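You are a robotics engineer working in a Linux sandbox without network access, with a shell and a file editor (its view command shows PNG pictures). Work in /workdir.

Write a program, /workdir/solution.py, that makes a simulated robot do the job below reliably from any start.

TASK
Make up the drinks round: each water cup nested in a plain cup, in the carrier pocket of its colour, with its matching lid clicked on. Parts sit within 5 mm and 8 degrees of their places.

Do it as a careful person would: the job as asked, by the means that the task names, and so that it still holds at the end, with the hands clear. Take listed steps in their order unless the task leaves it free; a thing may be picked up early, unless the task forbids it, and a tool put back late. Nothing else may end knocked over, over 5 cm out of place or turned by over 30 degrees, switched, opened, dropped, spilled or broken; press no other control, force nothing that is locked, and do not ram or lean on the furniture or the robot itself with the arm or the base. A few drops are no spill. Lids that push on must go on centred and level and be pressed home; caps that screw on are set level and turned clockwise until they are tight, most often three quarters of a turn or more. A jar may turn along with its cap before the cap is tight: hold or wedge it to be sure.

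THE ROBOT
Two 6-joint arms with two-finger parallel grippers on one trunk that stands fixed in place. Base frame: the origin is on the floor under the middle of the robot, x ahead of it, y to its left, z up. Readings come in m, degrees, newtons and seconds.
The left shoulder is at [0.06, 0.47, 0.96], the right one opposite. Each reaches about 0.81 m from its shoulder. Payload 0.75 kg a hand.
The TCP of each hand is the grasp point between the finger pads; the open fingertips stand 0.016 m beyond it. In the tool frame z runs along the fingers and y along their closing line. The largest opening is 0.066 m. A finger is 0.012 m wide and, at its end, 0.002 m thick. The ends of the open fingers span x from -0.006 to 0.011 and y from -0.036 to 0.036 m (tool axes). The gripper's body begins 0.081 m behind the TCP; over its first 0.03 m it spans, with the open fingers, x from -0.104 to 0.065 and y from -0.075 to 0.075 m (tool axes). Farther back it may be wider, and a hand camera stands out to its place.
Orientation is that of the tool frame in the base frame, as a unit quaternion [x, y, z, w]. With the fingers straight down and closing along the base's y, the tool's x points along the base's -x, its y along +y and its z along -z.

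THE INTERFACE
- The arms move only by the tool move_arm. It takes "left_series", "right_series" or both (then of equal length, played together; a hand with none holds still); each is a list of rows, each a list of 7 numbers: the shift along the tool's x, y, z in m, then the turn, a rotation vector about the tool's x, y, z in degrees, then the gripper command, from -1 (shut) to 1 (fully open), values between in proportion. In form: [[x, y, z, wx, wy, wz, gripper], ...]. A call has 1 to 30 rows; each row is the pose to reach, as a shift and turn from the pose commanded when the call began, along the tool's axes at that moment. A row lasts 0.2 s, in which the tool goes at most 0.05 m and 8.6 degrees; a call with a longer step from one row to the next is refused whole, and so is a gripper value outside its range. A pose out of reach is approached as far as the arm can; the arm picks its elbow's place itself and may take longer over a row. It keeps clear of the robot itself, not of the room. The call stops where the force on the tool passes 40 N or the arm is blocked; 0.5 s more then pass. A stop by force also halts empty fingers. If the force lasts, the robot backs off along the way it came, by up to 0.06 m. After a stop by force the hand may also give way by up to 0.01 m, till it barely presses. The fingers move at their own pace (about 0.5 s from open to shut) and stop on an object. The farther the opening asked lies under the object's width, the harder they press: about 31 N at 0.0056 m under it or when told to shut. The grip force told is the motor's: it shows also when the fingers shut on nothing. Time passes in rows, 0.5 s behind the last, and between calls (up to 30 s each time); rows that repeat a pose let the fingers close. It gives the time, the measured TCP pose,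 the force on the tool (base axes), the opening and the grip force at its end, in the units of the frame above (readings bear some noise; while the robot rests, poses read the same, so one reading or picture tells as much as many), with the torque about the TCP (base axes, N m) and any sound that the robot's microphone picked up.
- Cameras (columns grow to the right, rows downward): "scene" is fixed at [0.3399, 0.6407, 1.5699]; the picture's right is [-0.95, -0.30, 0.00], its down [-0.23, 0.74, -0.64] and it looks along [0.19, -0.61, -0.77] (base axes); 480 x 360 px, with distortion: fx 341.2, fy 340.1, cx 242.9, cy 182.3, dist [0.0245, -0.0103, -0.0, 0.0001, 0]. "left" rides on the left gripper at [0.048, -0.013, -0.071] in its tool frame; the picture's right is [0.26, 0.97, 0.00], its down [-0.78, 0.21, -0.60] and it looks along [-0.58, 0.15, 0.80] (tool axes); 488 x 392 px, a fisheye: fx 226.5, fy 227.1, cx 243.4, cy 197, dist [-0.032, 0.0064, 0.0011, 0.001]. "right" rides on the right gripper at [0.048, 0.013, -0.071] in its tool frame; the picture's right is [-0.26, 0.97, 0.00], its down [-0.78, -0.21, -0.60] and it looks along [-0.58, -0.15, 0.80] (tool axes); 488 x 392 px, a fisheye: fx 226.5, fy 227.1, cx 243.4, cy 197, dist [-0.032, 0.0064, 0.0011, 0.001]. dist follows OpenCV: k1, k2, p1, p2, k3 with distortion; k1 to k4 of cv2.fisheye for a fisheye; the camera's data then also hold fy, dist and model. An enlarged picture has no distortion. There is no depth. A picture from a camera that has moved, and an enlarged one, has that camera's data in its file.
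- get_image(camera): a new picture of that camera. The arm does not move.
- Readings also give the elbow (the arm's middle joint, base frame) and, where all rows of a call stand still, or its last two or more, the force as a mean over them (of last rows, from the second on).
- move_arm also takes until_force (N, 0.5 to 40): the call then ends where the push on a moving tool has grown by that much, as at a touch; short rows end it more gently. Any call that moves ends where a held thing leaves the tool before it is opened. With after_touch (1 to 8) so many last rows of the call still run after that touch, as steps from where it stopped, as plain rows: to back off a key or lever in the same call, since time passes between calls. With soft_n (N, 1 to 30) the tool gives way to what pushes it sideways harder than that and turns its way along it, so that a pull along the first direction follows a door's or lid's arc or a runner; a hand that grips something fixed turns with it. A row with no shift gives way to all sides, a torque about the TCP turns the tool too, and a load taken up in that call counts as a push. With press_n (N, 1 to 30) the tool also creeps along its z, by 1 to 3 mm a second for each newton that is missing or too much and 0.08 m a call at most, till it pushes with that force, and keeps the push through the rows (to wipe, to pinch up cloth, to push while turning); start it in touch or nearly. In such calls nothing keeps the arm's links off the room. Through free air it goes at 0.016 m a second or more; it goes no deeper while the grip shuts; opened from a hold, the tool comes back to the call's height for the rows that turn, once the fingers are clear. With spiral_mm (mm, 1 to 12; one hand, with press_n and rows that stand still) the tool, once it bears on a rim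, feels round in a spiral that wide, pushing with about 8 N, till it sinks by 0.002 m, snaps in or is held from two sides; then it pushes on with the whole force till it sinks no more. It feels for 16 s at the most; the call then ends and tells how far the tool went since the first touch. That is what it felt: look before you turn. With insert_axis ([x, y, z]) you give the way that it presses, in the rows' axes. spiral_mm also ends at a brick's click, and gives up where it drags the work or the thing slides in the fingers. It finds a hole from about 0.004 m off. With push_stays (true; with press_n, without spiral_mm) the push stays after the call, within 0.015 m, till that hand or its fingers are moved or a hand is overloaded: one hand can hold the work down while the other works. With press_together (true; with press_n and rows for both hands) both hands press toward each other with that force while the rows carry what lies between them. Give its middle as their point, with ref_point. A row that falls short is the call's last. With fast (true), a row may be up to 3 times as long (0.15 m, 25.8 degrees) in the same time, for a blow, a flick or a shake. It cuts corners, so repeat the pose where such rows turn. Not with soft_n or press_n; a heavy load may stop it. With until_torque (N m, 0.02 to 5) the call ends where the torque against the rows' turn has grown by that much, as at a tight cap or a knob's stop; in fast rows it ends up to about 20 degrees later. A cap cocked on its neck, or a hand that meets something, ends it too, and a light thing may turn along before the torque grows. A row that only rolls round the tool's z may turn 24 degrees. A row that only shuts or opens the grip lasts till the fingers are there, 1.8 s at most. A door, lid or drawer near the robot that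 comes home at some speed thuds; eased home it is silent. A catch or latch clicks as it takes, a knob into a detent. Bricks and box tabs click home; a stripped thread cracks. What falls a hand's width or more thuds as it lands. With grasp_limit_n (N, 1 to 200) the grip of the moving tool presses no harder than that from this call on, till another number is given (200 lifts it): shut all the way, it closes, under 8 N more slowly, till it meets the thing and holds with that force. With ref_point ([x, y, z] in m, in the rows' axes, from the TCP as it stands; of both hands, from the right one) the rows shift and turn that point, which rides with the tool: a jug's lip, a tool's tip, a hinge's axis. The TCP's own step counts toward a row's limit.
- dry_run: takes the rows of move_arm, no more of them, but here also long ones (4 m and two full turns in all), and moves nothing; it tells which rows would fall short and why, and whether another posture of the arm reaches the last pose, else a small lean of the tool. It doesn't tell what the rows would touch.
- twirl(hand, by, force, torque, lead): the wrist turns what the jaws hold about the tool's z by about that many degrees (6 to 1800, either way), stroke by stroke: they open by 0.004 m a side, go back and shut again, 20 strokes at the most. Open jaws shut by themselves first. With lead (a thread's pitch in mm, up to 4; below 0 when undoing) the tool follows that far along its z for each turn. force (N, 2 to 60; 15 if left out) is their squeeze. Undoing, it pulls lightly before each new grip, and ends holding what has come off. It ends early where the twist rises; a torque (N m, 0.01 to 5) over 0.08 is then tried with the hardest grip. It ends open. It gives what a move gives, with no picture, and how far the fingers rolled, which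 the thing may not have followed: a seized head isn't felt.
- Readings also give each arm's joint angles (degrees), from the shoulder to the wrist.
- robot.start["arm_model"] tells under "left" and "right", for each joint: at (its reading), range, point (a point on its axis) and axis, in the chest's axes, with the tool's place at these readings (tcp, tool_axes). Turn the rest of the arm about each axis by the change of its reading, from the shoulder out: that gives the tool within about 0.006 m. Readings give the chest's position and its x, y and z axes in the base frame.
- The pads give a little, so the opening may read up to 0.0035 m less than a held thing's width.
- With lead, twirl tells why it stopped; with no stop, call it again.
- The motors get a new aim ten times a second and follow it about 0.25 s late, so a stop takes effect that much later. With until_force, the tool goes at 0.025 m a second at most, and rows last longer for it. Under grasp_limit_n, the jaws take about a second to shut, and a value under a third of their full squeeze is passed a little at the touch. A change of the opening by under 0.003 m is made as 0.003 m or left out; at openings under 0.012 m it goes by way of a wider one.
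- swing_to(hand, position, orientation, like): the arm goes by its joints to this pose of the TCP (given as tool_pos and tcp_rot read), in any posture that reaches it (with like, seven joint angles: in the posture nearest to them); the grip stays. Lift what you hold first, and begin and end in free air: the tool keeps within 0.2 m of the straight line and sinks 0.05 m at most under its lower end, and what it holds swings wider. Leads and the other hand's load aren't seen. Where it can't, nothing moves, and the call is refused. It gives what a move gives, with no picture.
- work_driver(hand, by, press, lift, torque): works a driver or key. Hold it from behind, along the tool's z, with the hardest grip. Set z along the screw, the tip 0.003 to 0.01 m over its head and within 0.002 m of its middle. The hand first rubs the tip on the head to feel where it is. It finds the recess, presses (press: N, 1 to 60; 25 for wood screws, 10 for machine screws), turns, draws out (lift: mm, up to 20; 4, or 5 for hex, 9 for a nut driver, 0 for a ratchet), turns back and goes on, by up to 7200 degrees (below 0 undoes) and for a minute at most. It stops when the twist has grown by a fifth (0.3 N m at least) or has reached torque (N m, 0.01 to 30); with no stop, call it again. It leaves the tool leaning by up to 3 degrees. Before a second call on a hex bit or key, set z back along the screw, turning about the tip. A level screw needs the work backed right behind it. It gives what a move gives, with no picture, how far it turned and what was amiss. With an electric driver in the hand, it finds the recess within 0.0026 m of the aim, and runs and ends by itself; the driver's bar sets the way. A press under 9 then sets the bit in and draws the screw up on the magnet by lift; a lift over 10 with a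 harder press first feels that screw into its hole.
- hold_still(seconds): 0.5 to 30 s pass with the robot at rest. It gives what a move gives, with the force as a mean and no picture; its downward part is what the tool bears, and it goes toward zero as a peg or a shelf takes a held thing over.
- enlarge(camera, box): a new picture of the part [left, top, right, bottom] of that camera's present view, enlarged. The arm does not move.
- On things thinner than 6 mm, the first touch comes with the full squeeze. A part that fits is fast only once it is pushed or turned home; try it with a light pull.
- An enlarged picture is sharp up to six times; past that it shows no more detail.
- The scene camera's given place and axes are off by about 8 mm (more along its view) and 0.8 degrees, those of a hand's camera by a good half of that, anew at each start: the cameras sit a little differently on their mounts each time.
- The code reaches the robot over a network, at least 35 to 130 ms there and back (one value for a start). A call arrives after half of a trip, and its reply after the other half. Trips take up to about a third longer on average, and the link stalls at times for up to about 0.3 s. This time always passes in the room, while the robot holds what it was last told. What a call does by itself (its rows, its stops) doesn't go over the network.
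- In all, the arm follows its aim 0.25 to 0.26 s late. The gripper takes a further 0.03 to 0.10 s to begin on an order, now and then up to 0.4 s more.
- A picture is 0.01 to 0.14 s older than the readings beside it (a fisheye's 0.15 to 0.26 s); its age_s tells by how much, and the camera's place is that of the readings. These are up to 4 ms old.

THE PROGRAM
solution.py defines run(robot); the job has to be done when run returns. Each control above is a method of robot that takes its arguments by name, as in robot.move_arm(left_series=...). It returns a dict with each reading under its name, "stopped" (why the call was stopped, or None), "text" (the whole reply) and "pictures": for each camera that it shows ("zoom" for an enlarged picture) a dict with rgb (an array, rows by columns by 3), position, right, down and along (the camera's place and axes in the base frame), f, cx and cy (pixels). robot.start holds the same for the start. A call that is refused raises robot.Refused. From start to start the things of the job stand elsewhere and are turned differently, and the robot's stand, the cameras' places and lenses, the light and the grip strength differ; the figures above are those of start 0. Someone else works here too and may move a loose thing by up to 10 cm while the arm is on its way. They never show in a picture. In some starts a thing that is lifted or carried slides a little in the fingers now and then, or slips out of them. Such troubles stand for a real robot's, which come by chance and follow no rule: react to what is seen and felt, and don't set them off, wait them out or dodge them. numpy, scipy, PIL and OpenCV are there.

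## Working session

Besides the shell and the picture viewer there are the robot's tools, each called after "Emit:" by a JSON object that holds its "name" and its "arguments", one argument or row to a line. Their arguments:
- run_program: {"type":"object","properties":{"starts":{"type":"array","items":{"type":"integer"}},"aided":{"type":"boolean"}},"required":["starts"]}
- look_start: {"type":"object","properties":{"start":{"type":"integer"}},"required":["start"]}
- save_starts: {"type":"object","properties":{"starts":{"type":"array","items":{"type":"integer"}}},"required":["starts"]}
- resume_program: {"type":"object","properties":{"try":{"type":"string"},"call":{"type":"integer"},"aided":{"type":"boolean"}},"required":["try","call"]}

Start 0 reads:
time_s: 0.0
left_tool_pos: [0.2642, 0.1196, 1.0879]
left_tcp_rot: [0.0, 1.0, 0.005, -0.004]
left_ft_force: [0.7, -1.2, 0.5]
left_wrist_torque: [0.01, -0.02, -0.01]
left_opening: 0.066
left_finger_force: 0.1
left_joint angles: [59.7, 10.1, 0.0, 71.8, 0.0, 98.9, 59.7]
left_elbow: [0.1161, 0.3741, 1.245]
right_tool_pos: [0.2707, -0.1044, 1.0889]
right_tcp_rot: [-0.002, 1.0, -0.005, -0.003]
right_ft_force: [0.3, 0.1, -0.4]
right_wrist_torque: [0.01, 0.0, -0.05]
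right_opening: 0.066
right_finger_force: 0.1
right_joint angles: [60.0, 13.7, 0.0, 66.5, 0.1, 100.5, 59.9]
right_elbow: [0.1241, -0.3581, 1.2369]
chest position: [-0.0002, -0.0, 0.96]
chest axes: [[1.0, 0.0004, 0.0], [-0.0004, 1.0, 0.0], [0.0, 0.0, 1.0]]
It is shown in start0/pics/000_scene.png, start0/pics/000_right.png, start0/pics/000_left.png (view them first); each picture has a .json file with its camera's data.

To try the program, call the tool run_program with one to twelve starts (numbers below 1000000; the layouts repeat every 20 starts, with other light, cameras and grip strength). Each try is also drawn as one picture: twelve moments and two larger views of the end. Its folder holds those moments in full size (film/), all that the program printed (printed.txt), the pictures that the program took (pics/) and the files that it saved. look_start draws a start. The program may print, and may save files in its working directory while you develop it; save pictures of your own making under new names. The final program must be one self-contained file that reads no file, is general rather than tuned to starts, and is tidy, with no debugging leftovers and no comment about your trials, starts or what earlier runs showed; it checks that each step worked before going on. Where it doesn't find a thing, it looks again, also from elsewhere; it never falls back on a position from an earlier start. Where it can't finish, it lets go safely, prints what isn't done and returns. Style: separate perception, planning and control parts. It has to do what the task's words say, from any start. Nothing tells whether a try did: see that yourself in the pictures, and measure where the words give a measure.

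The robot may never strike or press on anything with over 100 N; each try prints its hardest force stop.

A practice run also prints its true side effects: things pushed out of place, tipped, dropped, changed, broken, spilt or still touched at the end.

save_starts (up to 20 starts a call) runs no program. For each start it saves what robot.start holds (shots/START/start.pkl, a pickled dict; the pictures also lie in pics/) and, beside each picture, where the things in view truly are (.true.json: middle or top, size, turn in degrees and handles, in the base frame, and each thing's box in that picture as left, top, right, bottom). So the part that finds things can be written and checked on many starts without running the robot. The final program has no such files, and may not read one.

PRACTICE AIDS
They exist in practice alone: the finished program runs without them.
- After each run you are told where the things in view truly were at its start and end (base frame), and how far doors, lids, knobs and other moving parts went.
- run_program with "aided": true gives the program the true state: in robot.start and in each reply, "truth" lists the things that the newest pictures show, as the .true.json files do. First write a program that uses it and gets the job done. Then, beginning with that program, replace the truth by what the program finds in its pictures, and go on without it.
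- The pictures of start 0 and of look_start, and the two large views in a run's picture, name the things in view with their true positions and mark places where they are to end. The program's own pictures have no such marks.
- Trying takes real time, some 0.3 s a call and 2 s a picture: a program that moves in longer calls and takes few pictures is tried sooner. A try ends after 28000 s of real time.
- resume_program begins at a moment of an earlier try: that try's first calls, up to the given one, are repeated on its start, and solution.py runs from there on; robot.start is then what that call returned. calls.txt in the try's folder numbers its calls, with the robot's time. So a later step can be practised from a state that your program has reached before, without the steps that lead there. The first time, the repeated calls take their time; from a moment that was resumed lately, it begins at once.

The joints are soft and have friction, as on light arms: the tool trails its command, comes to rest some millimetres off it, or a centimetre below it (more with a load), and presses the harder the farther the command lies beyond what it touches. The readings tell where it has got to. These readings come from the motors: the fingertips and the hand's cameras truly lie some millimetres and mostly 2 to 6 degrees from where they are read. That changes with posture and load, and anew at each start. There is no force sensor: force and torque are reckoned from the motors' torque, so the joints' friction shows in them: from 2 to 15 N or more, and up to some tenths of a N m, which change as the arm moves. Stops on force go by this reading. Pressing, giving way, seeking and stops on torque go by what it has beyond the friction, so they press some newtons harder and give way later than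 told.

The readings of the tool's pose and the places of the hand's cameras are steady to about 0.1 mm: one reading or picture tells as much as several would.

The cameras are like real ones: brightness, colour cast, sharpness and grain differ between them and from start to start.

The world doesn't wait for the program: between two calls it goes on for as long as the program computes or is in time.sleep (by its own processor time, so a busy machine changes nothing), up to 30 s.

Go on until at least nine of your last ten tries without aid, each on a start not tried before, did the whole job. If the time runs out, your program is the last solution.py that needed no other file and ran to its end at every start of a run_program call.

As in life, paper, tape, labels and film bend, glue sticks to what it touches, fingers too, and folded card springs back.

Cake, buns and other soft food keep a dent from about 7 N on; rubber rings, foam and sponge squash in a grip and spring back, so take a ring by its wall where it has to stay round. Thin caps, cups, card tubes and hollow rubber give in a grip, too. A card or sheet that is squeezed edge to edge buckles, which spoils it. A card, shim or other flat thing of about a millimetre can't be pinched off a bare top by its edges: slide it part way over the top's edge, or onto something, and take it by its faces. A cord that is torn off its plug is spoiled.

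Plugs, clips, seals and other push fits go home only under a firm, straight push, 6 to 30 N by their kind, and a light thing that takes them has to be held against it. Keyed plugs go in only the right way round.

```bash
cd /workdir; ls -laR . | head -50; cat start0/pics/*.json; nproc; python3 -V
```

```text
.:
total 16
drwxr-xr-x  4 agent agent 4096 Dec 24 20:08 .
drwxr-xr-x 22 root  root  4096 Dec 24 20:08 ..
drwxr-xr-x  2 agent agent 4096 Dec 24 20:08 pics
drwxr-xr-x  3 agent agent 4096 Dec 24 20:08 start0

./pics:
total 8
drwxr-xr-x 2 agent agent 4096 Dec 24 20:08 .
drwxr-xr-x 4 agent agent 4096 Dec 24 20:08 ..

./start0:
total 12
drwxr-xr-x 3 agent agent 4096 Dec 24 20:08 .
drwxr-xr-x 4 agent agent 4096 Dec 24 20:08 ..
drwxr-xr-x 2 agent agent 4096 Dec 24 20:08 pics

./start0/pics:
total 832
drwxr-xr-x 2 agent agent   4096 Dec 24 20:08 .
drwxr-xr-x 3 agent agent   4096 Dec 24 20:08 ..
-rw-r--r-- 1 agent agent    271 Jan  1  1970 000_left.json
-rw-r--r-- 1 agent agent 294275 Jan  1  1970 000_left.png
-rw-r--r-- 1 agent agent    275 Jan  1  1970 000_right.json
-rw-r--r-- 1 agent agent 259505 Jan  1  1970 000_right.png
-rw-r--r-- 1 agent agent    275 Jan  1  1970 000_scene.json
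-rw-r--r-- 1 agent agent 273087 Jan  1  1970 000_scene.png
{"position": [0.2169, 0.1068, 1.1582], "right": [-0.2545, 0.967, 0.0123], "down": [0.7799, 0.1977, 0.5939], "along": [0.5719, 0.1608, -0.8045], "f": 226.5, "cx": 243.4, "cy": 197.0, "fy": 227.1, "dist": [-0.032, 0.0064, 0.0011, 0.001], "model": "fisheye", "age_s": 0.237}{"position": [0.2225, -0.0909, 1.1592], "right": [0.2542, 0.9671, -0.0108], "down": [0.7804, -0.1985, 0.5929], "along": [0.5712, -0.1591, -0.8052], "f": 226.5, "cx": 243.4, "cy": 197.0, "fy": 227.1, "dist": [-0.032, 0.0064, 0.0011, 0.001], "model": "fisheye", "age_s": 0.182}{"position": [0.3399, 0.6407, 1.5699], "right": [-0.9547, -0.2977, 0.0], "down": [-0.2296, 0.7363, -0.6365], "along": [0.1895, -0.6076, -0.7713], "f": 341.2, "cx": 242.9, "cy": 182.3, "fy": 340.1, "dist": [0.0245, -0.0103, -0.0, 0.0001, 0], "model": "radial", "age_s": 0.107}2
Python 3.13.15
```

View /workdir/start0/pics/000_scene.png

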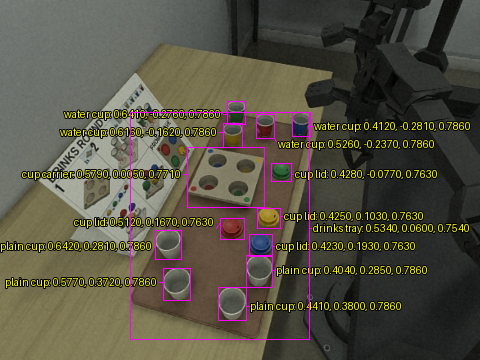

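View /workdir/start0/pics/000_right.png

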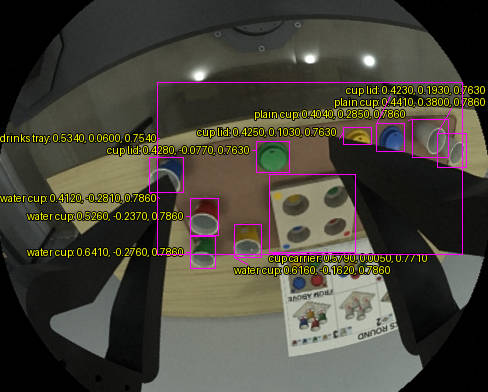

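View /workdir/start0/pics/000_left.png

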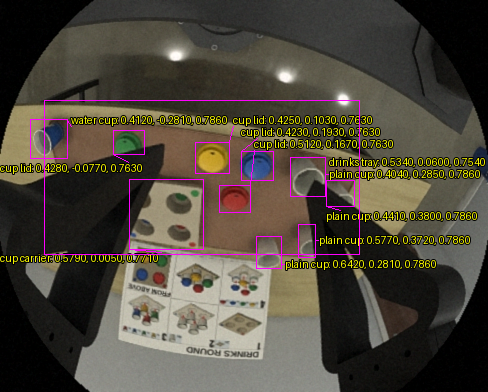

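Emit:
{"name": "save_starts", "arguments": {
  "starts": [0,1,2,3,4,5,6,7,8,9,10,11,12,13,14,15,16,17,18,19]
}}

```text
shots/0: start.pkl, pics/000_scene.true.json, pics/000_right.true.json, pics/000_left.true.json
shots/1: start.pkl, pics/000_scene.true.json, pics/000_right.true.json, pics/000_left.true.json
shots/2: start.pkl, pics/000_scene.true.json, pics/000_right.true.json, pics/000_left.true.json
shots/3: start.pkl, pics/000_scene.true.json, pics/000_right.true.json, pics/000_left.true.json
shots/4: start.pkl, pics/000_scene.true.json, pics/000_right.true.json, pics/000_left.true.json
shots/5: start.pkl, pics/000_scene.true.json, pics/000_right.true.json, pics/000_left.true.json
shots/6: start.pkl, pics/000_scene.true.json, pics/000_right.true.json, pics/000_left.true.json
shots/7: start.pkl, pics/000_scene.true.json, pics/000_right.true.json, pics/000_left.true.json
shots/8: start.pkl, pics/000_scene.true.json, pics/000_right.true.json, pics/000_left.true.json
shots/9: start.pkl, pics/000_scene.true.json, pics/000_right.true.json, pics/000_left.true.json
shots/10: start.pkl, pics/000_scene.true.json, pics/000_right.true.json, pics/000_left.true.json
shots/11: start.pkl, pics/000_scene.true.json, pics/000_right.true.json, pics/000_left.true.json
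shots/12: start.pkl, pics/000_scene.true.json, pics/000_right.true.json, pics/000_left.true.json
shots/13: start.pkl, pics/000_scene.true.json, pics/000_right.true.json, pics/000_left.true.json
shots/14: start.pkl, pics/000_scene.true.json, pics/000_right.true.json, pics/000_left.true.json
shots/15: start.pkl, pics/000_scene.true.json, pics/000_right.true.json, pics/000_left.true.json
shots/16: start.pkl, pics/000_scene.true.json, pics/000_right.true.json, pics/000_left.true.json
shots/17: start.pkl, pics/000_scene.true.json, pics/000_right.true.json, pics/000_left.true.json
shots/18: start.pkl, pics/000_scene.true.json, pics/000_right.true.json, pics/000_left.true.json
shots/19: start.pkl, pics/000_scene.true.json, pics/000_right.true.json, pics/000_left.true.json
```

Emit:
{"name": "look_start", "arguments": {
  "start": 1
}}

```text
time_s: 0.0
left_tool_pos: [0.3231, 0.1459, 1.0277]
left_tcp_rot: [0.0, 1.0, 0.005, -0.004]
left_ft_force: [-0.5, 0.1, 0.7]
left_wrist_torque: [-0.05, -0.03, -0.01]
left_opening: 0.0661
left_finger_force: 0.0
left_joint angles: [51.0, 12.0, 0.0, 80.6, 0.0, 88.1, 50.9]
left_elbow: [0.136, 0.376, 1.2411]
right_tool_pos: [0.3131, -0.1651, 1.0791]
right_tcp_rot: [-0.001, 1.0, -0.004, -0.004]
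right_ft_force: [0.1, -0.3, -1.0]
right_wrist_torque: [-0.01, -0.03, -0.02]
right_opening: 0.0661
right_finger_force: 0.0
right_joint angles: [50.3, 7.9, 0.0, 76.4, 0.0, 96.4, 50.2]
right_elbow: [0.124, -0.393, 1.249]
chest position: [0.0002, 0.0, 0.9599]
chest axes: [[1.0, 0.0004, 0.0], [-0.0004, 1.0, 0.0], [0.0, 0.0, 1.0]]
pictures: runs/002_start1/pics/000_scene.png, runs/002_start1/pics/000_right.png, runs/002_start1/pics/000_left.png
```

```bash
cd /workdir; ls -R shots/0 runs; python3 -c "
import json,pickle
d=json.load(open('shots/0/pics/000_scene.true.json'))
print(json.dumps(d,indent=None)[:6000])
s=pickle.load(open('shots/0/start.pkl','rb'))
for k,v in s.items():
    if k=='pictures':
        for c,p in v.items(): print(c,{a:(b.shape if a=='rgb' else b) for a,b in p.items()})
    else: print(k,repr(v))
"; pip list 2>/dev/null
```

```text
runs:
002_start1

runs/002_start1:
pics

runs/002_start1/pics:
000_left.json
000_left.png
000_right.json
000_right.png
000_scene.json
000_scene.png

shots/0:
pics
start.pkl

shots/0/pics:
000_left.json
000_left.png
000_left.true.json
000_right.json
000_right.png
000_right.true.json
000_scene.json
000_scene.png
000_scene.true.json
{"time_s": 0.0, "things": [{"name": "cup carrier", "centre": [0.579, 0.005, 0.771], "size": [0.188, 0.188, 0.032], "yaw": -87.0, "tilt": 0, "foot_top_z": [0.755, 0.787], "box": [187, 147, 264, 207]}, {"name": "plain cup", "centre": [0.642, 0.281, 0.786], "size": [0.061, 0.061, 0.062], "yaw": -171.0, "tilt": 0, "foot_top_z": [0.755, 0.817], "box": [155, 230, 181, 259]}, {"name": "water cup", "centre": [0.526, -0.237, 0.786], "size": [0.061, 0.061, 0.062], "yaw": 39.0, "tilt": 0, "foot_top_z": [0.755, 0.817], "box": [256, 114, 274, 138]}, {"name": "plain cup", "centre": [0.577, 0.372, 0.786], "size": [0.061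, 0.061, 0.062], "yaw": -165.0, "tilt": 0, "foot_top_z": [0.755, 0.817], "box": [163, 268, 190, 300]}, {"name": "water cup", "centre": [0.412, -0.281, 0.786], "size": [0.061, 0.061, 0.062], "yaw": 9.0, "tilt": 0, "foot_top_z": [0.755, 0.817], "box": [292, 112, 310, 136]}, {"name": "plain cup", "centre": [0.404, 0.285, 0.786], "size": [0.061, 0.061, 0.062], "yaw": 178.0, "tilt": 0, "foot_top_z": [0.755, 0.817], "box": [246, 255, 272, 287]}, {"name": "water cup", "centre": [0.641, -0.276, 0.786], "size": [0.061, 0.061, 0.062], "yaw": 31.0, "tilt": 0, "foot_top_z": [0.755, 0.817], "box": [227, 101, 245, 124]}, {"name": "plain cup", "centre": [0.441, 0.38, 0.786], "size": [0.061, 0.061, 0.062], "yaw": -153.0, "tilt": 0, "foot_top_z": [0.755, 0.817], "box": [218, 287, 246, 320]}, {"name": "water cup", "centre": [0.616, -0.162, 0.786], "size": [0.061, 0.061, 0.062], "yaw": -177.0, "tilt": 0, "foot_top_z": [0.755, 0.817], "box": [223, 123, 242, 147]}, {"name": "cup lid", "centre": [0.512, 0.167, 0.763], "size": [0.066, 0.066, 0.017], "yaw": -91.0, "tilt": 0, "foot_top_z": [0.755, 0.772], "box": [220, 218, 244, 239]}, {"name": "cup lid", "centre": [0.423, 0.193, 0.763], "size": [0.066, 0.066, 0.017], "yaw": -89.0, "tilt": 0, "foot_top_z": [0.755, 0.772], "box": [249, 234, 272, 256]}, {"name": "cup lid", "centre": [0.428, -0.077, 0.763], "size": [0.066, 0.066, 0.017], "yaw": -89.0, "tilt": 0, "foot_top_z": [0.755, 0.772], "box": [271, 163, 291, 181]}, {"name": "cup lid", "centre": [0.425, 0.103, 0.763], "size": [0.066, 0.066, 0.017], "yaw": -89.0, "tilt": 0, "foot_top_z": [0.755, 0.772], "box": [257, 208, 280, 228]}, {"name": "drinks tray", "centre": [0.534, 0.06, 0.754], "size": [0.74, 0.32, 0.008], "yaw": -89.0, "tilt": 0, "foot_top_z": [0.75, 0.758], "box": [130, 112, 309, 339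]}]}
stopped None
text 'time_s: 0.0\nleft_tool_pos: [0.2642, 0.1196, 1.0879]\nleft_tcp_rot: [0.0, 1.0, 0.005, -0.004]\nleft_ft_force: [0.7, -1.2, 0.5]\nleft_wrist_torque: [0.01, -0.02, -0.01]\nleft_opening: 0.066\nleft_finger_force: 0.1\nleft_joint angles: [59.7, 10.1, 0.0, 71.8, 0.0, 98.9, 59.7]\nleft_elbow: [0.1161, 0.3741, 1.245]\nright_tool_pos: [0.2707, -0.1044, 1.0889]\nright_tcp_rot: [-0.002, 1.0, -0.005, -0.003]\nright_ft_force: [0.3, 0.1, -0.4]\nright_wrist_torque: [0.01, 0.0, -0.05]\nright_opening: 0.066\nright_finger_force: 0.1\nright_joint angles: [60.0, 13.7, 0.0, 66.5, 0.1, 100.5, 59.9]\nright_elbow: [0.1241, -0.3581, 1.2369]\nchest position: [-0.0002, -0.0, 0.96]\nchest axes: [[1.0, 0.0004, 0.0], [-0.0004, 1.0, 0.0], [0.0, 0.0, 1.0]]'
time_s 0.0
left_tool_pos [0.2642, 0.1196, 1.0879]
left_tcp_rot [0.0, 1.0, 0.005, -0.004]
left_ft_force [0.7, -1.2, 0.5]
left_wrist_torque [0.01, -0.02, -0.01]
left_opening 0.066
left_finger_force 0.1
left_joint angles [59.7, 10.1, 0.0, 71.8, 0.0, 98.9, 59.7]
left_elbow [0.1161, 0.3741, 1.245]
right_tool_pos [0.2707, -0.1044, 1.0889]
right_tcp_rot [-0.002, 1.0, -0.005, -0.003]
right_ft_force [0.3, 0.1, -0.4]
right_wrist_torque [0.01, 0.0, -0.05]
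right_opening 0.066
right_finger_force 0.1
right_joint angles [60.0, 13.7, 0.0, 66.5, 0.1, 100.5, 59.9]
right_elbow [0.1241, -0.3581, 1.2369]
chest position [-0.0002, -0.0, 0.96]
chest axes [[1.0, 0.0004, 0.0], [-0.0004, 1.0, 0.0], [0.0, 0.0, 1.0]]
scene {'position': array([0.3399, 0.6407, 1.5699]), 'right': array([-0.9547, -0.2977,  0.    ]), 'down': array([-0.2296,  0.7363, -0.6365]), 'along': array([ 0.1895, -0.6076, -0.7713]), 'f': 341.2, 'cx': 242.9, 'cy': 182.3, 'fy': 340.1, 'dist': array([ 0.0245, -0.0103, -0.    ,  0.0001,  0.    ]), 'model': 'radial', 'age_s': 0.107, 'rgb': (360, 480, 3)}
right {'position': array([ 0.2225, -0.0909,  1.1592]), 'right': array([ 0.2542,  0.9671, -0.0108]), 'down': array([ 0.7804, -0.1985,  0.5929]), 'along': array([ 0.5712, -0.1591, -0.8052]), 'f': 226.5, 'cx': 243.4, 'cy': 197.0, 'fy': 227.1, 'dist': array([-0.032 ,  0.0064,  0.0011,  0.001 ]), 'model': 'fisheye', 'age_s': 0.182, 'rgb': (392, 488, 3)}
left {'position': array([0.2169, 0.1068, 1.1582]), 'right': array([-0.2545,  0.967 ,  0.0123]), 'down': array([0.7799, 0.1977, 0.5939]), 'along': array([ 0.5719,  0.1608, -0.8045]), 'f': 226.5, 'cx': 243.4, 'cy': 197.0, 'fy': 227.1, 'dist': array([-0.032 ,  0.0064,  0.0011,  0.001 ]), 'model': 'fisheye', 'age_s': 0.237, 'rgb': (392, 488, 3)}
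arm_model {'left': {'at': [59.74, 10.09, 0.0, 71.76, 0.04, 98.88, 59.66], 'range': [[-175.0, 175.0], [-104.0, 70.0], [0.0, 0.0], [2.0, 178.0], [-175.0, 175.0], [-105.0, 126.0], [-175.0, 175.0]], 'point': [[0.06, 0.47, -0.048], [0.06, 0.47, 0.0], [0.06, 0.47, 0.0], [0.116, 0.374, 0.2849], [0.2158, 0.203, 0.3133], [0.2657, 0.1175, 0.3275], [0.265, 0.1186, 0.2228]], 'axis': [[0.0, 0.0, -1.0], [0.8637, 0.504, 0.0], [0.0, 0.0, 0.0], [0.8637, 0.504, 0.0], [-0.4989, 0.855, -0.1419], [0.8638, 0.5039, -0.0007], [0.007, -0.0106, 0.9999]], 'slides': [False, False, False, False, False, False, False], 'tcp': [0.2644, 0.1196, 0.1278], 'tool_axes': [[-1.0, 0.0006, 0.0062], [0.0007, 0.9999, 0.0106], [-0.0062, 0.0106, -0.9999]]}, 'right': {'at': [60.03, 13.68, 0.0, 66.5, 0.09, 100.51, 59.86], 'range': [[-175.0, 175.0], [-104.0, 70.0], [0.0, 0.0], [2.0, 178.0], [-175.0, 175.0], [-105.0, 126.0], [-175.0, 175.0]], 'point': [[0.06, -0.47, -0.0481], [0.06, -0.47, 0.0], [0.06, -0.47, 0.0], [0.1243, -0.3584, 0.2774], [0.2228, -0.1877, 0.3115], [0.272, -0.1024, 0.3286], [0.2712, -0.1034, 0.2238]], 'axis': [[0.0, 0.0, 1.0], [-0.8663, 0.4996, 0.0], [0.0, 0.0, 0.0], [-0.8663, 0.4996, 0.0], [0.4923, 0.8536, 0.1705], [-0.8664, 0.4994, 0.0015], [-0.0074, -0.0098, -0.9999]], 'slides': [False, False, False, False, False, False, False], 'tcp': [0.2706, -0.1043, 0.1288], 'tool_axes': [[-1.0, -0.0024, 0.0066], [-0.0024, 1.0, -0.0097], [-0.0066, -0.0097, -0.9999]]}}
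```

```bash
cd /workdir; python3 -c "
from PIL import Image
W=Image.new('RGB',(480*4,360*5))
for i in range(20):
    W.paste(Image.open(f'shots/{i}/pics/000_scene.png'),((i%4)*480,(i//4)*360))
W.save('pics/all_scene.png')
"
```

```text
(no output)
```

View /workdir/pics/all_scene.png

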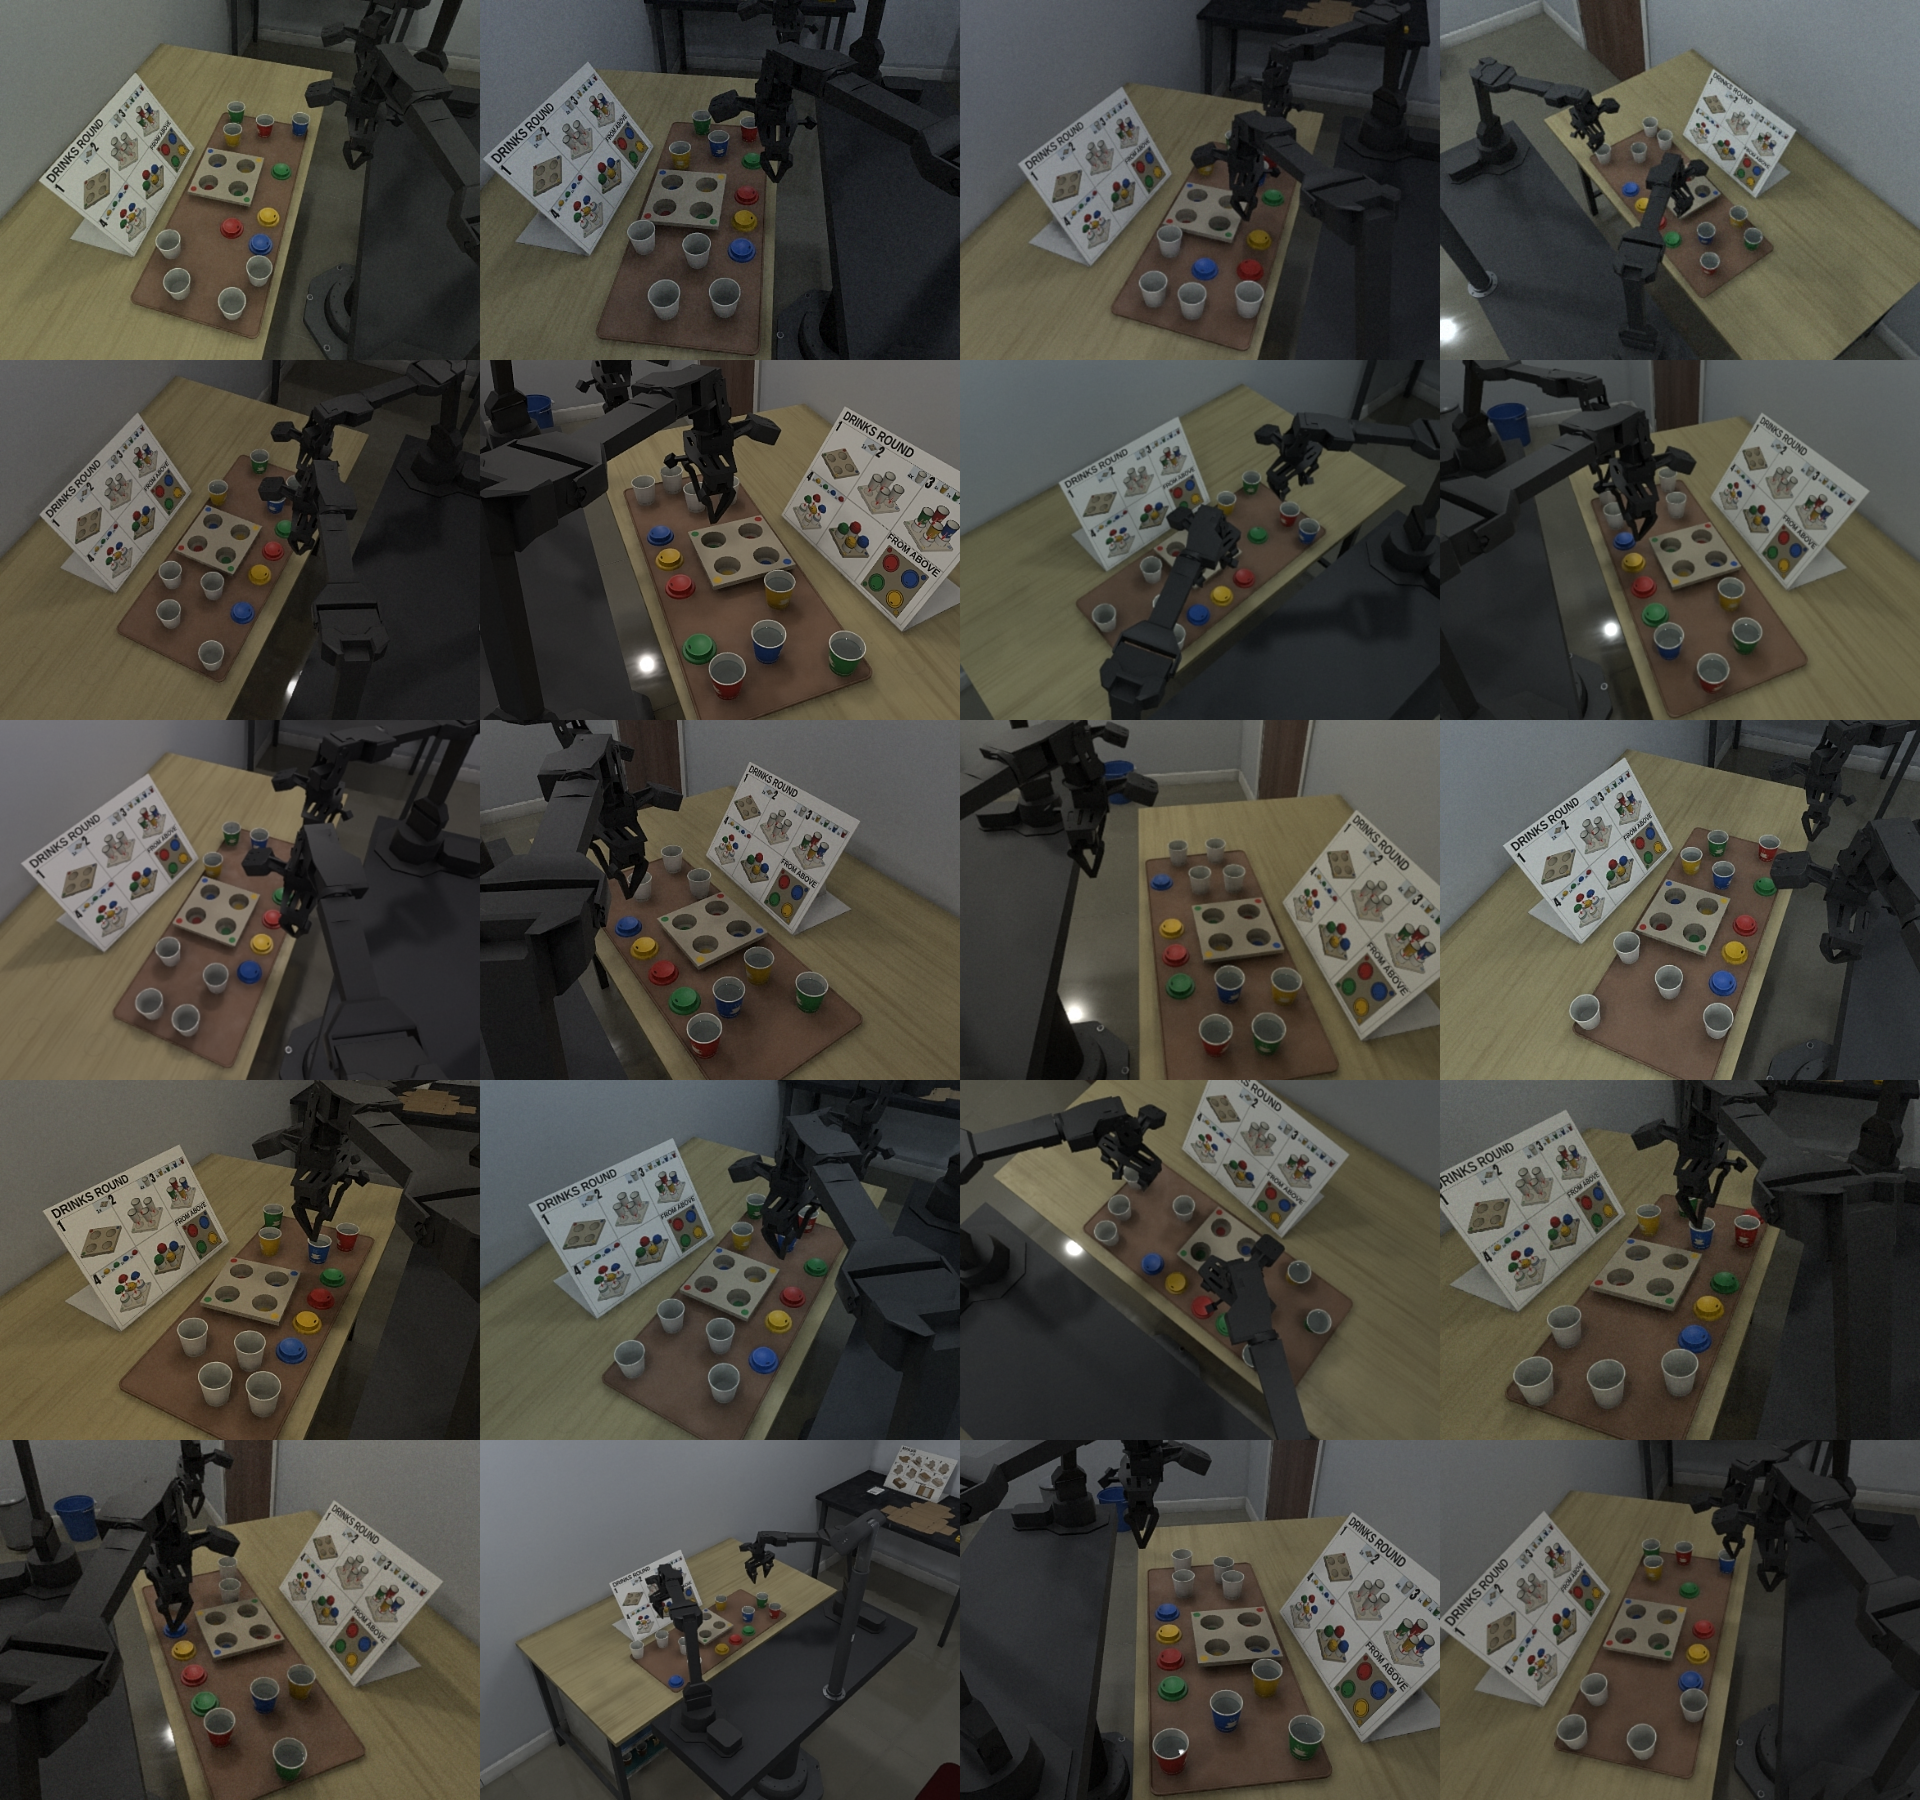

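```bash
cd /workdir; python3 -c "
import json,pickle
for i in range(20):
    th={}
    for c in ['scene','left','right']:
        d=json.load(open(f'shots/{i}/pics/000_{c}.true.json'))
        for t in d['things']:
            th[(t['name'],tuple(t['centre']))]=t
    s=pickle.load(open(f'shots/{i}/start.pkl','rb'))
    print(i, s['left_tool_pos'], s['right_tool_pos'], s['chest position'], s['pictures']['scene']['position'])
    for n in sorted(set(k[0] for k in th)):
        print('   ',n,[ (k[1][0],k[1][1],k[1][2])+((t['yaw'],) if n in('cup carrier','drinks tray') else ()) for k,t in th.items() if k[0]==n], set(tuple(t['size']) for k,t in th.items() if k[0]==n))
"
cat > solution.py <<'E'
def run(robot):
    robot.enlarge(camera="scene", box=[330,410-360,480,280])
    robot.enlarge(camera="scene", box=[330,50,480,160])
    robot.enlarge(camera="scene", box=[300,120,420,210])
    robot.enlarge(camera="scene", box=[360,150,480,270])
    robot.enlarge(camera="scene", box=[200,150,320,240])
    robot.enlarge(camera="scene", box=[190,250,310,350])
    robot.enlarge(camera="scene", box=[150,150,230,250])
    robot.enlarge(camera="scene", box=[140,100,230,160])
E
```

```text
0 [0.2642, 0.1196, 1.0879] [0.2707, -0.1044, 1.0889] [-0.0002, -0.0, 0.96] [0.3399 0.6407 1.5699]
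    cup carrier [(0.579, 0.005, 0.771, -87.0)] {(0.188, 0.188, 0.032)}
    cup lid [(0.512, 0.167, 0.763), (0.423, 0.193, 0.763), (0.428, -0.077, 0.763), (0.425, 0.103, 0.763)] {(0.066, 0.066, 0.017)}
    drinks tray [(0.534, 0.06, 0.754, -89.0)] {(0.74, 0.32, 0.008)}
    plain cup [(0.642, 0.281, 0.786), (0.577, 0.372, 0.786), (0.404, 0.285, 0.786), (0.441, 0.38, 0.786)] {(0.061, 0.061, 0.062)}
    water cup [(0.526, -0.237, 0.786), (0.412, -0.281, 0.786), (0.641, -0.276, 0.786), (0.616, -0.162, 0.786)] {(0.061, 0.061, 0.062)}
1 [0.3231, 0.1459, 1.0277] [0.3131, -0.1651, 1.0791] [0.0002, 0.0, 0.9599] [0.3516 0.6649 1.4635]
    cup carrier [(0.53, 0.014, 0.771, -89.0)] {(0.188, 0.188, 0.032)}
    cup lid [(0.377, -0.034, 0.763), (0.374, 0.146, 0.763), (0.372, -0.178, 0.763), (0.376, 0.056, 0.763)] {(0.066, 0.066, 0.017)}
    drinks tray [(0.485, 0.013, 0.754, -89.0)] {(0.74, 0.32, 0.008)}
    plain cup [(0.6, 0.163, 0.786), (0.512, 0.31, 0.786), (0.471, 0.185, 0.786), (0.396, 0.291, 0.786)] {(0.061, 0.061, 0.062)}
    water cup [(0.391, -0.295, 0.786), (0.476, -0.21, 0.786), (0.544, -0.314, 0.786), (0.577, -0.144, 0.786)] {(0.061, 0.061, 0.062)}
2 [0.3339, 0.1175, 0.9798] [0.329, -0.1317, 1.0115] [-0.0001, -0.0002, 0.9599] [0.1723 0.8946 1.6439]
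    cup carrier [(0.476, -0.055, 0.771, -90.0)] {(0.188, 0.188, 0.032)}
    cup lid [(0.319, 0.098, 0.763), (0.424, 0.13, 0.763), (0.323, -0.191, 0.763), (0.322, -0.011, 0.763)] {(0.066, 0.066, 0.017)}
    drinks tray [(0.431, -0.055, 0.754, -90.0)] {(0.74, 0.32, 0.008)}
    plain cup [(0.526, 0.097, 0.786), (0.504, 0.25, 0.786), (0.297, 0.21, 0.786), (0.412, 0.253, 0.786)] {(0.061, 0.061, 0.062)}
    water cup [(0.367, -0.342, 0.786), (0.387, -0.256, 0.786), (0.495, -0.394, 0.786), (0.549, -0.259, 0.786)] {(0.061, 0.061, 0.062)}
3 [0.2692, 0.1092, 1.0614] [0.3514, -0.2272, 1.031] [-0.0002, -0.0001, 0.9601] [-0.126  -0.8975  2.2084]
    cup carrier [(0.532, -0.056, 0.771, -91.0)] {(0.188, 0.188, 0.032)}
    cup lid [(0.378, -0.097, 0.763), (0.382, 0.083, 0.763), (0.375, -0.187, 0.763), (0.38, -0.007, 0.763)] {(0.066, 0.066, 0.017)}
    drinks tray [(0.487, -0.054, 0.754, -91.0)] {(0.74, 0.32, 0.008)}
    plain cup [(0.616, 0.185, 0.786), (0.612, 0.279, 0.786), (0.497, 0.191, 0.786), (0.383, 0.27, 0.786)] {(0.061, 0.061, 0.062)}
    water cup [(0.406, -0.352, 0.786), (0.469, -0.254, 0.786), (0.58, -0.367, 0.786), (0.603, -0.268, 0.786)] {(0.061, 0.061, 0.062)}
4 [0.2686, 0.11, 1.0652] [0.3353, -0.1131, 1.0211] [0.0, -0.0002, 0.96] [0.1198 0.7174 1.8954]
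    cup carrier [(0.548, 0.013, 0.771, -90.0)] {(0.188, 0.188, 0.032)}
    cup lid [(0.395, -0.031, 0.763), (0.385, 0.188, 0.763), (0.394, -0.121, 0.763), (0.395, 0.059, 0.763)] {(0.066, 0.066, 0.017)}
    drinks tray [(0.503, 0.014, 0.754, -90.0)] {(0.74, 0.32, 0.008)}
    plain cup [(0.603, 0.187, 0.786), (0.544, 0.291, 0.786), (0.484, 0.168, 0.786), (0.392, 0.344, 0.786)] {(0.061, 0.061, 0.062)}
    water cup [(0.422, -0.262, 0.786), (0.457, -0.186, 0.786), (0.574, -0.319, 0.786), (0.631, -0.138, 0.786)] {(0.061, 0.061, 0.062)}
5 [0.2823, 0.0669, 1.0699] [0.3686, -0.1978, 1.0247] [0.0002, -0.0, 0.96] [ 0.1827 -0.761   1.4517]
    cup carrier [(0.482, -0.074, 0.771, -92.0)] {(0.188, 0.188, 0.032)}
    cup lid [(0.328, -0.113, 0.763), (0.334, 0.067, 0.763), (0.313, -0.278, 0.763), (0.331, -0.023, 0.763)] {(0.066, 0.066, 0.017)}
    drinks leaflet [(0.763, -0.166, 0.883)] {(0.42, 0.193, 0.265)}
    drinks tray [(0.437, -0.072, 0.754, -92.0)] {(0.74, 0.32, 0.008)}
    plain cup [(0.543, 0.145, 0.786), (0.423, 0.253, 0.786), (0.455, 0.148, 0.786), (0.34, 0.229, 0.786)] {(0.061, 0.061, 0.062)}
    water cup [(0.332, -0.371, 0.786), (0.426, -0.334, 0.786), (0.54, -0.407, 0.786), (0.503, -0.226, 0.786)] {(0.061, 0.061, 0.062)}
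6 [0.274, 0.0962, 1.0595] [0.2916, -0.2005, 1.1075] [-0.0, -0.0, 0.9602] [-0.1761  0.4889  1.9428]
    cup carrier [(0.49, -0.069, 0.771, -89.0)] {(0.188, 0.188, 0.032)}
    cup lid [(0.337, -0.116, 0.763), (0.335, 0.064, 0.763), (0.424, -0.261, 0.763), (0.336, -0.026, 0.763)] {(0.066, 0.066, 0.017)}
    drinks tray [(0.445, -0.07, 0.754, -89.0)] {(0.74, 0.32, 0.008)}
    plain cup [(0.52, 0.08, 0.786), (0.477, 0.27, 0.786), (0.397, 0.13, 0.786), (0.31, 0.17, 0.786)] {(0.061, 0.061, 0.062)}
    water cup [(0.404, -0.375, 0.786), (0.318, -0.367, 0.786), (0.582, -0.385, 0.786), (0.568, -0.258, 0.786)] {(0.061, 0.061, 0.062)}
7 [0.3526, 0.0341, 0.9787] [0.3576, -0.217, 1.0299] [0.0, -0.0, 0.9601] [ 0.2407 -0.7424  1.4819]
    cup carrier [(0.535, -0.115, 0.771, -91.0)] {(0.188, 0.188, 0.032)}
    cup lid [(0.381, -0.158, 0.763), (0.384, 0.022, 0.763), (0.38, -0.248, 0.763), (0.382, -0.068, 0.763)] {(0.066, 0.066, 0.017)}
    drinks tray [(0.49, -0.114, 0.754, -91.0)] {(0.74, 0.32, 0.008)}
    plain cup [(0.568, 0.085, 0.786), (0.593, 0.22, 0.786), (0.383, 0.104, 0.786), (0.389, 0.223, 0.786)] {(0.061, 0.061, 0.062)}
    water cup [(0.43, -0.445, 0.786), (0.377, -0.346, 0.786), (0.533, -0.397, 0.786), (0.556, -0.283, 0.786)] {(0.061, 0.061, 0.062)}
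8 [0.2847, 0.054, 1.0573] [0.3136, -0.1649, 1.0675] [0.0001, 0.0, 0.9599] [0.2486 0.4565 1.613 ]
    cup carrier [(0.532, -0.083, 0.771, -91.0)] {(0.188, 0.188, 0.032)}
    cup lid [(0.378, -0.125, 0.763), (0.382, 0.055, 0.763), (0.376, -0.215, 0.763), (0.38, -0.035, 0.763)] {(0.066, 0.066, 0.017)}
    drinks tray [(0.487, -0.082, 0.754, -91.0)] {(0.74, 0.32, 0.008)}
    plain cup [(0.589, 0.095, 0.786), (0.561, 0.235, 0.786), (0.446, 0.118, 0.786), (0.465, 0.239, 0.786)] {(0.061, 0.061, 0.062)}
    water cup [(0.349, -0.354, 0.786), (0.517, -0.388, 0.786), (0.614, -0.384, 0.786), (0.612, -0.23, 0.786)] {(0.061, 0.061, 0.062)}
9 [0.3119, 0.1692, 1.0467] [0.2766, -0.0889, 1.0558] [0.0001, -0.0, 0.9601] [ 0.1197 -0.6296  1.4332]
    cup carrier [(0.496, 0.0, 0.771, -89.0)] {(0.188, 0.188, 0.032)}
    cup lid [(0.343, -0.047, 0.763), (0.34, 0.133, 0.763), (0.345, -0.137, 0.763), (0.342, 0.043, 0.763)] {(0.066, 0.066, 0.017)}
    drinks tray [(0.451, -0.001, 0.754, -89.0)] {(0.74, 0.32, 0.008)}
    plain cup [(0.556, 0.155, 0.786), (0.554, 0.301, 0.786), (0.422, 0.229, 0.786), (0.324, 0.304, 0.786)] {(0.061, 0.061, 0.062)}
    water cup [(0.325, -0.249, 0.786), (0.409, -0.201, 0.786), (0.548, -0.278, 0.786), (0.506, -0.167, 0.786)] {(0.061, 0.061, 0.062)}
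10 [0.2666, 0.1144, 1.0837] [0.3142, -0.1637, 1.0916] [-0.0, 0.0, 0.9599] [ 0.4274 -0.7247  1.4619]
    cup carrier [(0.586, -0.052, 0.771, -88.0)] {(0.188, 0.188, 0.032)}
    cup lid [(0.435, -0.103, 0.763), (0.415, 0.182, 0.763), (0.439, -0.193, 0.763), (0.432, -0.013, 0.763)] {(0.066, 0.066, 0.017)}
    drinks tray [(0.541, -0.054, 0.754, -88.0)] {(0.74, 0.32, 0.008)}
    plain cup [(0.617, 0.132, 0.786), (0.587, 0.279, 0.786), (0.523, 0.138, 0.786), (0.473, 0.285, 0.786)] {(0.061, 0.061, 0.062)}
    water cup [(0.495, -0.341, 0.786), (0.54, -0.228, 0.786), (0.591, -0.35, 0.786), (0.654, -0.249, 0.786)] {(0.061, 0.061, 0.062)}
11 [0.271, 0.1033, 1.0915] [0.3528, -0.2249, 1.0373] [-0.0001, -0.0001, 0.9601] [0.3518 0.4913 1.5715]
    cup carrier [(0.587, -0.072, 0.771, -90.0)] {(0.188, 0.188, 0.032)}
    cup lid [(0.434, -0.118, 0.763), (0.433, 0.062, 0.763), (0.422, -0.27, 0.763), (0.434, -0.028, 0.763)] {(0.066, 0.066, 0.017)}
    drinks tray [(0.542, -0.072, 0.754, -90.0)] {(0.74, 0.32, 0.008)}
    plain cup [(0.67, 0.08, 0.786), (0.674, 0.258, 0.786), (0.541, 0.126, 0.786), (0.411, 0.169, 0.786)] {(0.061, 0.061, 0.062)}
    water cup [(0.453, -0.394, 0.786), (0.54, -0.236, 0.786), (0.598, -0.356, 0.786), (0.643, -0.256, 0.786)] {(0.061, 0.061, 0.062)}
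12 [0.312, 0.1687, 1.073] [0.3849, -0.1616, 0.9804] [-0.0, -0.0, 0.9599] [0.15   0.7239 1.4159]
    cup carrier [(0.488, 0.05, 0.771, -174.0)] {(0.188, 0.188, 0.032)}
    cup lid [(0.336, -0.008, 0.763), (0.338, 0.172, 0.763), (0.335, -0.098, 0.763), (0.337, 0.082, 0.763)] {(0.066, 0.066, 0.017)}
    drinks tray [(0.444, 0.036, 0.754, -91.0)] {(0.74, 0.32, 0.008)}
    plain cup [(0.522, 0.255, 0.786), (0.422, 0.335, 0.786), (0.402, 0.236, 0.786), (0.336, 0.316, 0.786)] {(0.061, 0.061, 0.062)}
    water cup [(0.347, -0.252, 0.786), (0.397, -0.164, 0.786), (0.574, -0.266, 0.786), (0.528, -0.139, 0.786)] {(0.061, 0.061, 0.062)}
13 [0.324, 0.1431, 1.0608] [0.2801, -0.0754, 1.0711] [0.0001, -0.0, 0.9602] [0.166  0.662  1.5104]
    cup carrier [(0.49, 0.04, 0.771, -90.0)] {(0.188, 0.188, 0.032)}
    cup lid [(0.337, -0.006, 0.763), (0.322, 0.197, 0.763), (0.324, -0.138, 0.763), (0.337, 0.084, 0.763)] {(0.066, 0.066, 0.017)}
    drinks tray [(0.445, 0.04, 0.754, -90.0)] {(0.74, 0.32, 0.008)}
    plain cup [(0.549, 0.217, 0.786), (0.555, 0.354, 0.786), (0.424, 0.21, 0.786), (0.36, 0.306, 0.786)] {(0.061, 0.061, 0.062)}
    water cup [(0.414, -0.289, 0.786), (0.43, -0.179, 0.786), (0.576, -0.274, 0.786), (0.544, -0.123, 0.786)] {(0.061, 0.061, 0.062)}
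14 [0.4289, 0.2434, 1.0009] [0.3397, -0.0995, 1.0133] [-0.0001, 0.0, 0.9599] [ 0.1861 -0.1323  1.7548]
    cup carrier [(0.487, 0.016, 0.771, -91.0)] {(0.188, 0.188, 0.032)}
    cup lid [(0.327, -0.036, 0.763), (0.335, 0.152, 0.763), (0.332, -0.118, 0.763), (0.334, 0.062, 0.763)] {(0.066, 0.066, 0.017)}
    drinks leaflet [(0.75, 0.108, 0.883)] {(0.42, 0.193, 0.265)}
    drinks tray [(0.442, 0.016, 0.754, -91.0)] {(0.74, 0.32, 0.008)}
    plain cup [(0.512, 0.178, 0.786), (0.502, 0.358, 0.786), (0.319, 0.298, 0.786), (0.4, 0.322, 0.786)] {(0.061, 0.061, 0.062)}
    water cup [(0.306, -0.217, 0.786), (0.418, -0.154, 0.786), (0.474, -0.296, 0.786), (0.553, -0.184, 0.786)] {(0.061, 0.061, 0.062)}
15 [0.343, 0.0886, 1.0233] [0.3074, -0.1758, 1.0951] [0.0002, 0.0001, 0.9601] [0.1598 0.7023 1.4222]
    cup carrier [(0.487, -0.005, 0.771, -90.0)] {(0.188, 0.188, 0.032)}
    cup lid [(0.325, -0.336, 0.763), (0.335, 0.131, 0.763), (0.324, -0.048, 0.763), (0.334, 0.041, 0.763)] {(0.066, 0.066, 0.017)}
    drinks tray [(0.442, -0.004, 0.754, -90.0)] {(0.74, 0.32, 0.008)}
    plain cup [(0.563, 0.212, 0.786), (0.544, 0.338, 0.786), (0.326, 0.24, 0.786), (0.43, 0.303, 0.786)] {(0.061, 0.061, 0.062)}
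    water cup [(0.319, -0.22, 0.786), (0.42, -0.174, 0.786), (0.499, -0.3, 0.786), (0.563, -0.184, 0.786)] {(0.061, 0.061, 0.062)}
16 [0.4444, 0.3908, 1.0188] [0.2839, -0.0586, 1.0539] [-0.0001, 0.0, 0.9601] [ 0.226  -0.5832  1.4644]
    cup carrier [(0.481, 0.149, 0.771, 179.0)] {(0.188, 0.188, 0.032)}
    cup lid [(0.331, 0.042, 0.763), (0.327, 0.222, 0.763), (0.333, -0.048, 0.763), (0.329, 0.132, 0.763)] {(0.066, 0.066, 0.017)}
    drinks tray [(0.438, 0.089, 0.754, -89.0)] {(0.74, 0.32, 0.008)}
    plain cup [(0.509, 0.29, 0.786), (0.543, 0.409, 0.786), (0.356, 0.325, 0.786), (0.384, 0.416, 0.786)] {(0.061, 0.061, 0.062)}
    water cup [(0.339, -0.141, 0.786), (0.454, -0.097, 0.786), (0.438, -0.252, 0.786), (0.544, -0.09, 0.786)] {(0.061, 0.061, 0.062)}
17 [0.4348, 0.2831, 1.032] [0.3253, -0.1405, 1.0546] [0.0001, -0.0001, 0.96] [-0.818   1.2157  2.2466]
    cup carrier [(0.491, 0.035, 0.771, -89.0)] {(0.188, 0.188, 0.032)}
    cup lid [(0.339, -0.013, 0.763), (0.327, 0.358, 0.763), (0.341, -0.103, 0.763), (0.337, 0.077, 0.763)] {(0.066, 0.066, 0.017)}
    drinks leaflet [(0.746, 0.118, 0.883)] {(0.42, 0.193, 0.265)}
    drinks tray [(0.446, 0.034, 0.754, -89.0)] {(0.74, 0.32, 0.008)}
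    plain cup [(0.552, 0.247, 0.786), (0.573, 0.373, 0.786), (0.444, 0.202, 0.786), (0.324, 0.256, 0.786)] {(0.061, 0.061, 0.062)}
    water cup [(0.333, -0.281, 0.786), (0.405, -0.167, 0.786), (0.435, -0.302, 0.786), (0.562, -0.137, 0.786)] {(0.061, 0.061, 0.062)}
18 [0.2867, 0.0456, 1.047] [0.3008, -0.1865, 1.0992] [-0.0001, -0.0001, 0.9599] [ 0.3307 -0.8492  1.4101]
    cup carrier [(0.482, -0.104, 0.771, -90.0)] {(0.188, 0.188, 0.032)}
    cup lid [(0.329, -0.149, 0.763), (0.329, 0.031, 0.763), (0.329, -0.239, 0.763), (0.329, -0.059, 0.763)] {(0.066, 0.066, 0.017)}
    drinks tray [(0.437, -0.104, 0.754, -90.0)] {(0.74, 0.32, 0.008)}
    plain cup [(0.512, 0.096, 0.786), (0.499, 0.177, 0.786), (0.38, 0.118, 0.786), (0.385, 0.238, 0.786)] {(0.061, 0.061, 0.062)}
    water cup [(0.319, -0.417, 0.786), (0.427, -0.339, 0.786), (0.556, -0.416, 0.786), (0.522, -0.263, 0.786)] {(0.061, 0.061, 0.062)}
19 [0.2621, 0.1251, 1.0824] [0.3419, -0.0907, 0.9797] [-0.0, 0.0001, 0.96] [0.3004 0.7009 1.5661]
    cup carrier [(0.548, 0.06, 0.771, -90.0)] {(0.188, 0.188, 0.032)}
    cup lid [(0.395, 0.015, 0.763), (0.395, 0.195, 0.763), (0.468, -0.135, 0.763), (0.395, 0.105, 0.763)] {(0.066, 0.066, 0.017)}
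    drinks tray [(0.503, 0.06, 0.754, -90.0)] {(0.74, 0.32, 0.008)}
    plain cup [(0.609, 0.286, 0.786), (0.372, 0.278, 0.786), (0.615, 0.398, 0.786), (0.462, 0.388, 0.786)] {(0.061, 0.061, 0.062)}
    water cup [(0.517, -0.277, 0.786), (0.369, -0.266, 0.786), (0.626, -0.267, 0.786), (0.595, -0.182, 0.786)] {(0.061, 0.061, 0.062)}
```

Emit:
{"name": "run_program", "arguments": {
  "starts": [5],
  "aided": true
}}

```text
start 5: the program ran to its end; ended at 0 s after 8 calls; force stops 0; side effects: none; picture: runs/003_start5/film.png
truly, at the start (base frame, m): cup carrier middle [0.482, -0.074, 0.771], turned -92.0 degrees; plain cup middle [0.543, 0.145, 0.786], turned -75.0 degrees; water cup middle [0.332, -0.371, 0.786], turned -166.0 degrees; plain cup middle [0.423, 0.253, 0.786], turned 167.0 degrees; water cup middle [0.426, -0.334, 0.786], turned -39.0 degrees; plain cup middle [0.455, 0.148, 0.786], turned -107.0 degrees; water cup middle [0.54, -0.407, 0.786], turned -12.0 degrees; plain cup middle [0.34, 0.229, 0.786], turned 178.0 degrees; water cup middle [0.503, -0.226, 0.786], turned 93.0 degrees; cup lid middle [0.328, -0.113, 0.763], turned -92.0 degrees; cup lid middle [0.334, 0.067, 0.763], turned -92.0 degrees; cup lid middle [0.313, -0.278, 0.763], turned -92.0 degrees; cup lid middle [0.331, -0.023, 0.763], turned -92.0 degrees; drinks tray middle [0.437, -0.072, 0.754], turned -92.0 degrees; drinks leaflet middle [0.763, -0.166, 0.883], turned -84.0 degrees
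truly, at the end (base frame, m): cup carrier middle [0.482, -0.074, 0.771], turned -92.0 degrees; plain cup middle [0.543, 0.145, 0.786], turned -75.0 degrees; water cup middle [0.332, -0.371, 0.786], turned -166.0 degrees; plain cup middle [0.423, 0.253, 0.786], turned 167.0 degrees; water cup middle [0.426, -0.334, 0.786], turned -39.0 degrees; plain cup middle [0.455, 0.148, 0.786], turned -107.0 degrees; water cup middle [0.54, -0.407, 0.786], turned -12.0 degrees; plain cup middle [0.34, 0.229, 0.786], turned 178.0 degrees; water cup middle [0.503, -0.226, 0.786], turned 93.0 degrees; cup lid middle [0.328, -0.113, 0.763], turned -92.0 degrees; cup lid middle [0.334, 0.067, 0.763], turned -92.0 degrees; cup lid middle [0.313, -0.278, 0.763], turned -92.0 degrees; cup lid middle [0.331, -0.023, 0.763], turned -92.0 degrees; drinks tray middle [0.437, -0.072, 0.754], turned -92.0 degrees; drinks leaflet middle [0.763, -0.166, 0.883], turned -84.0 degrees
```

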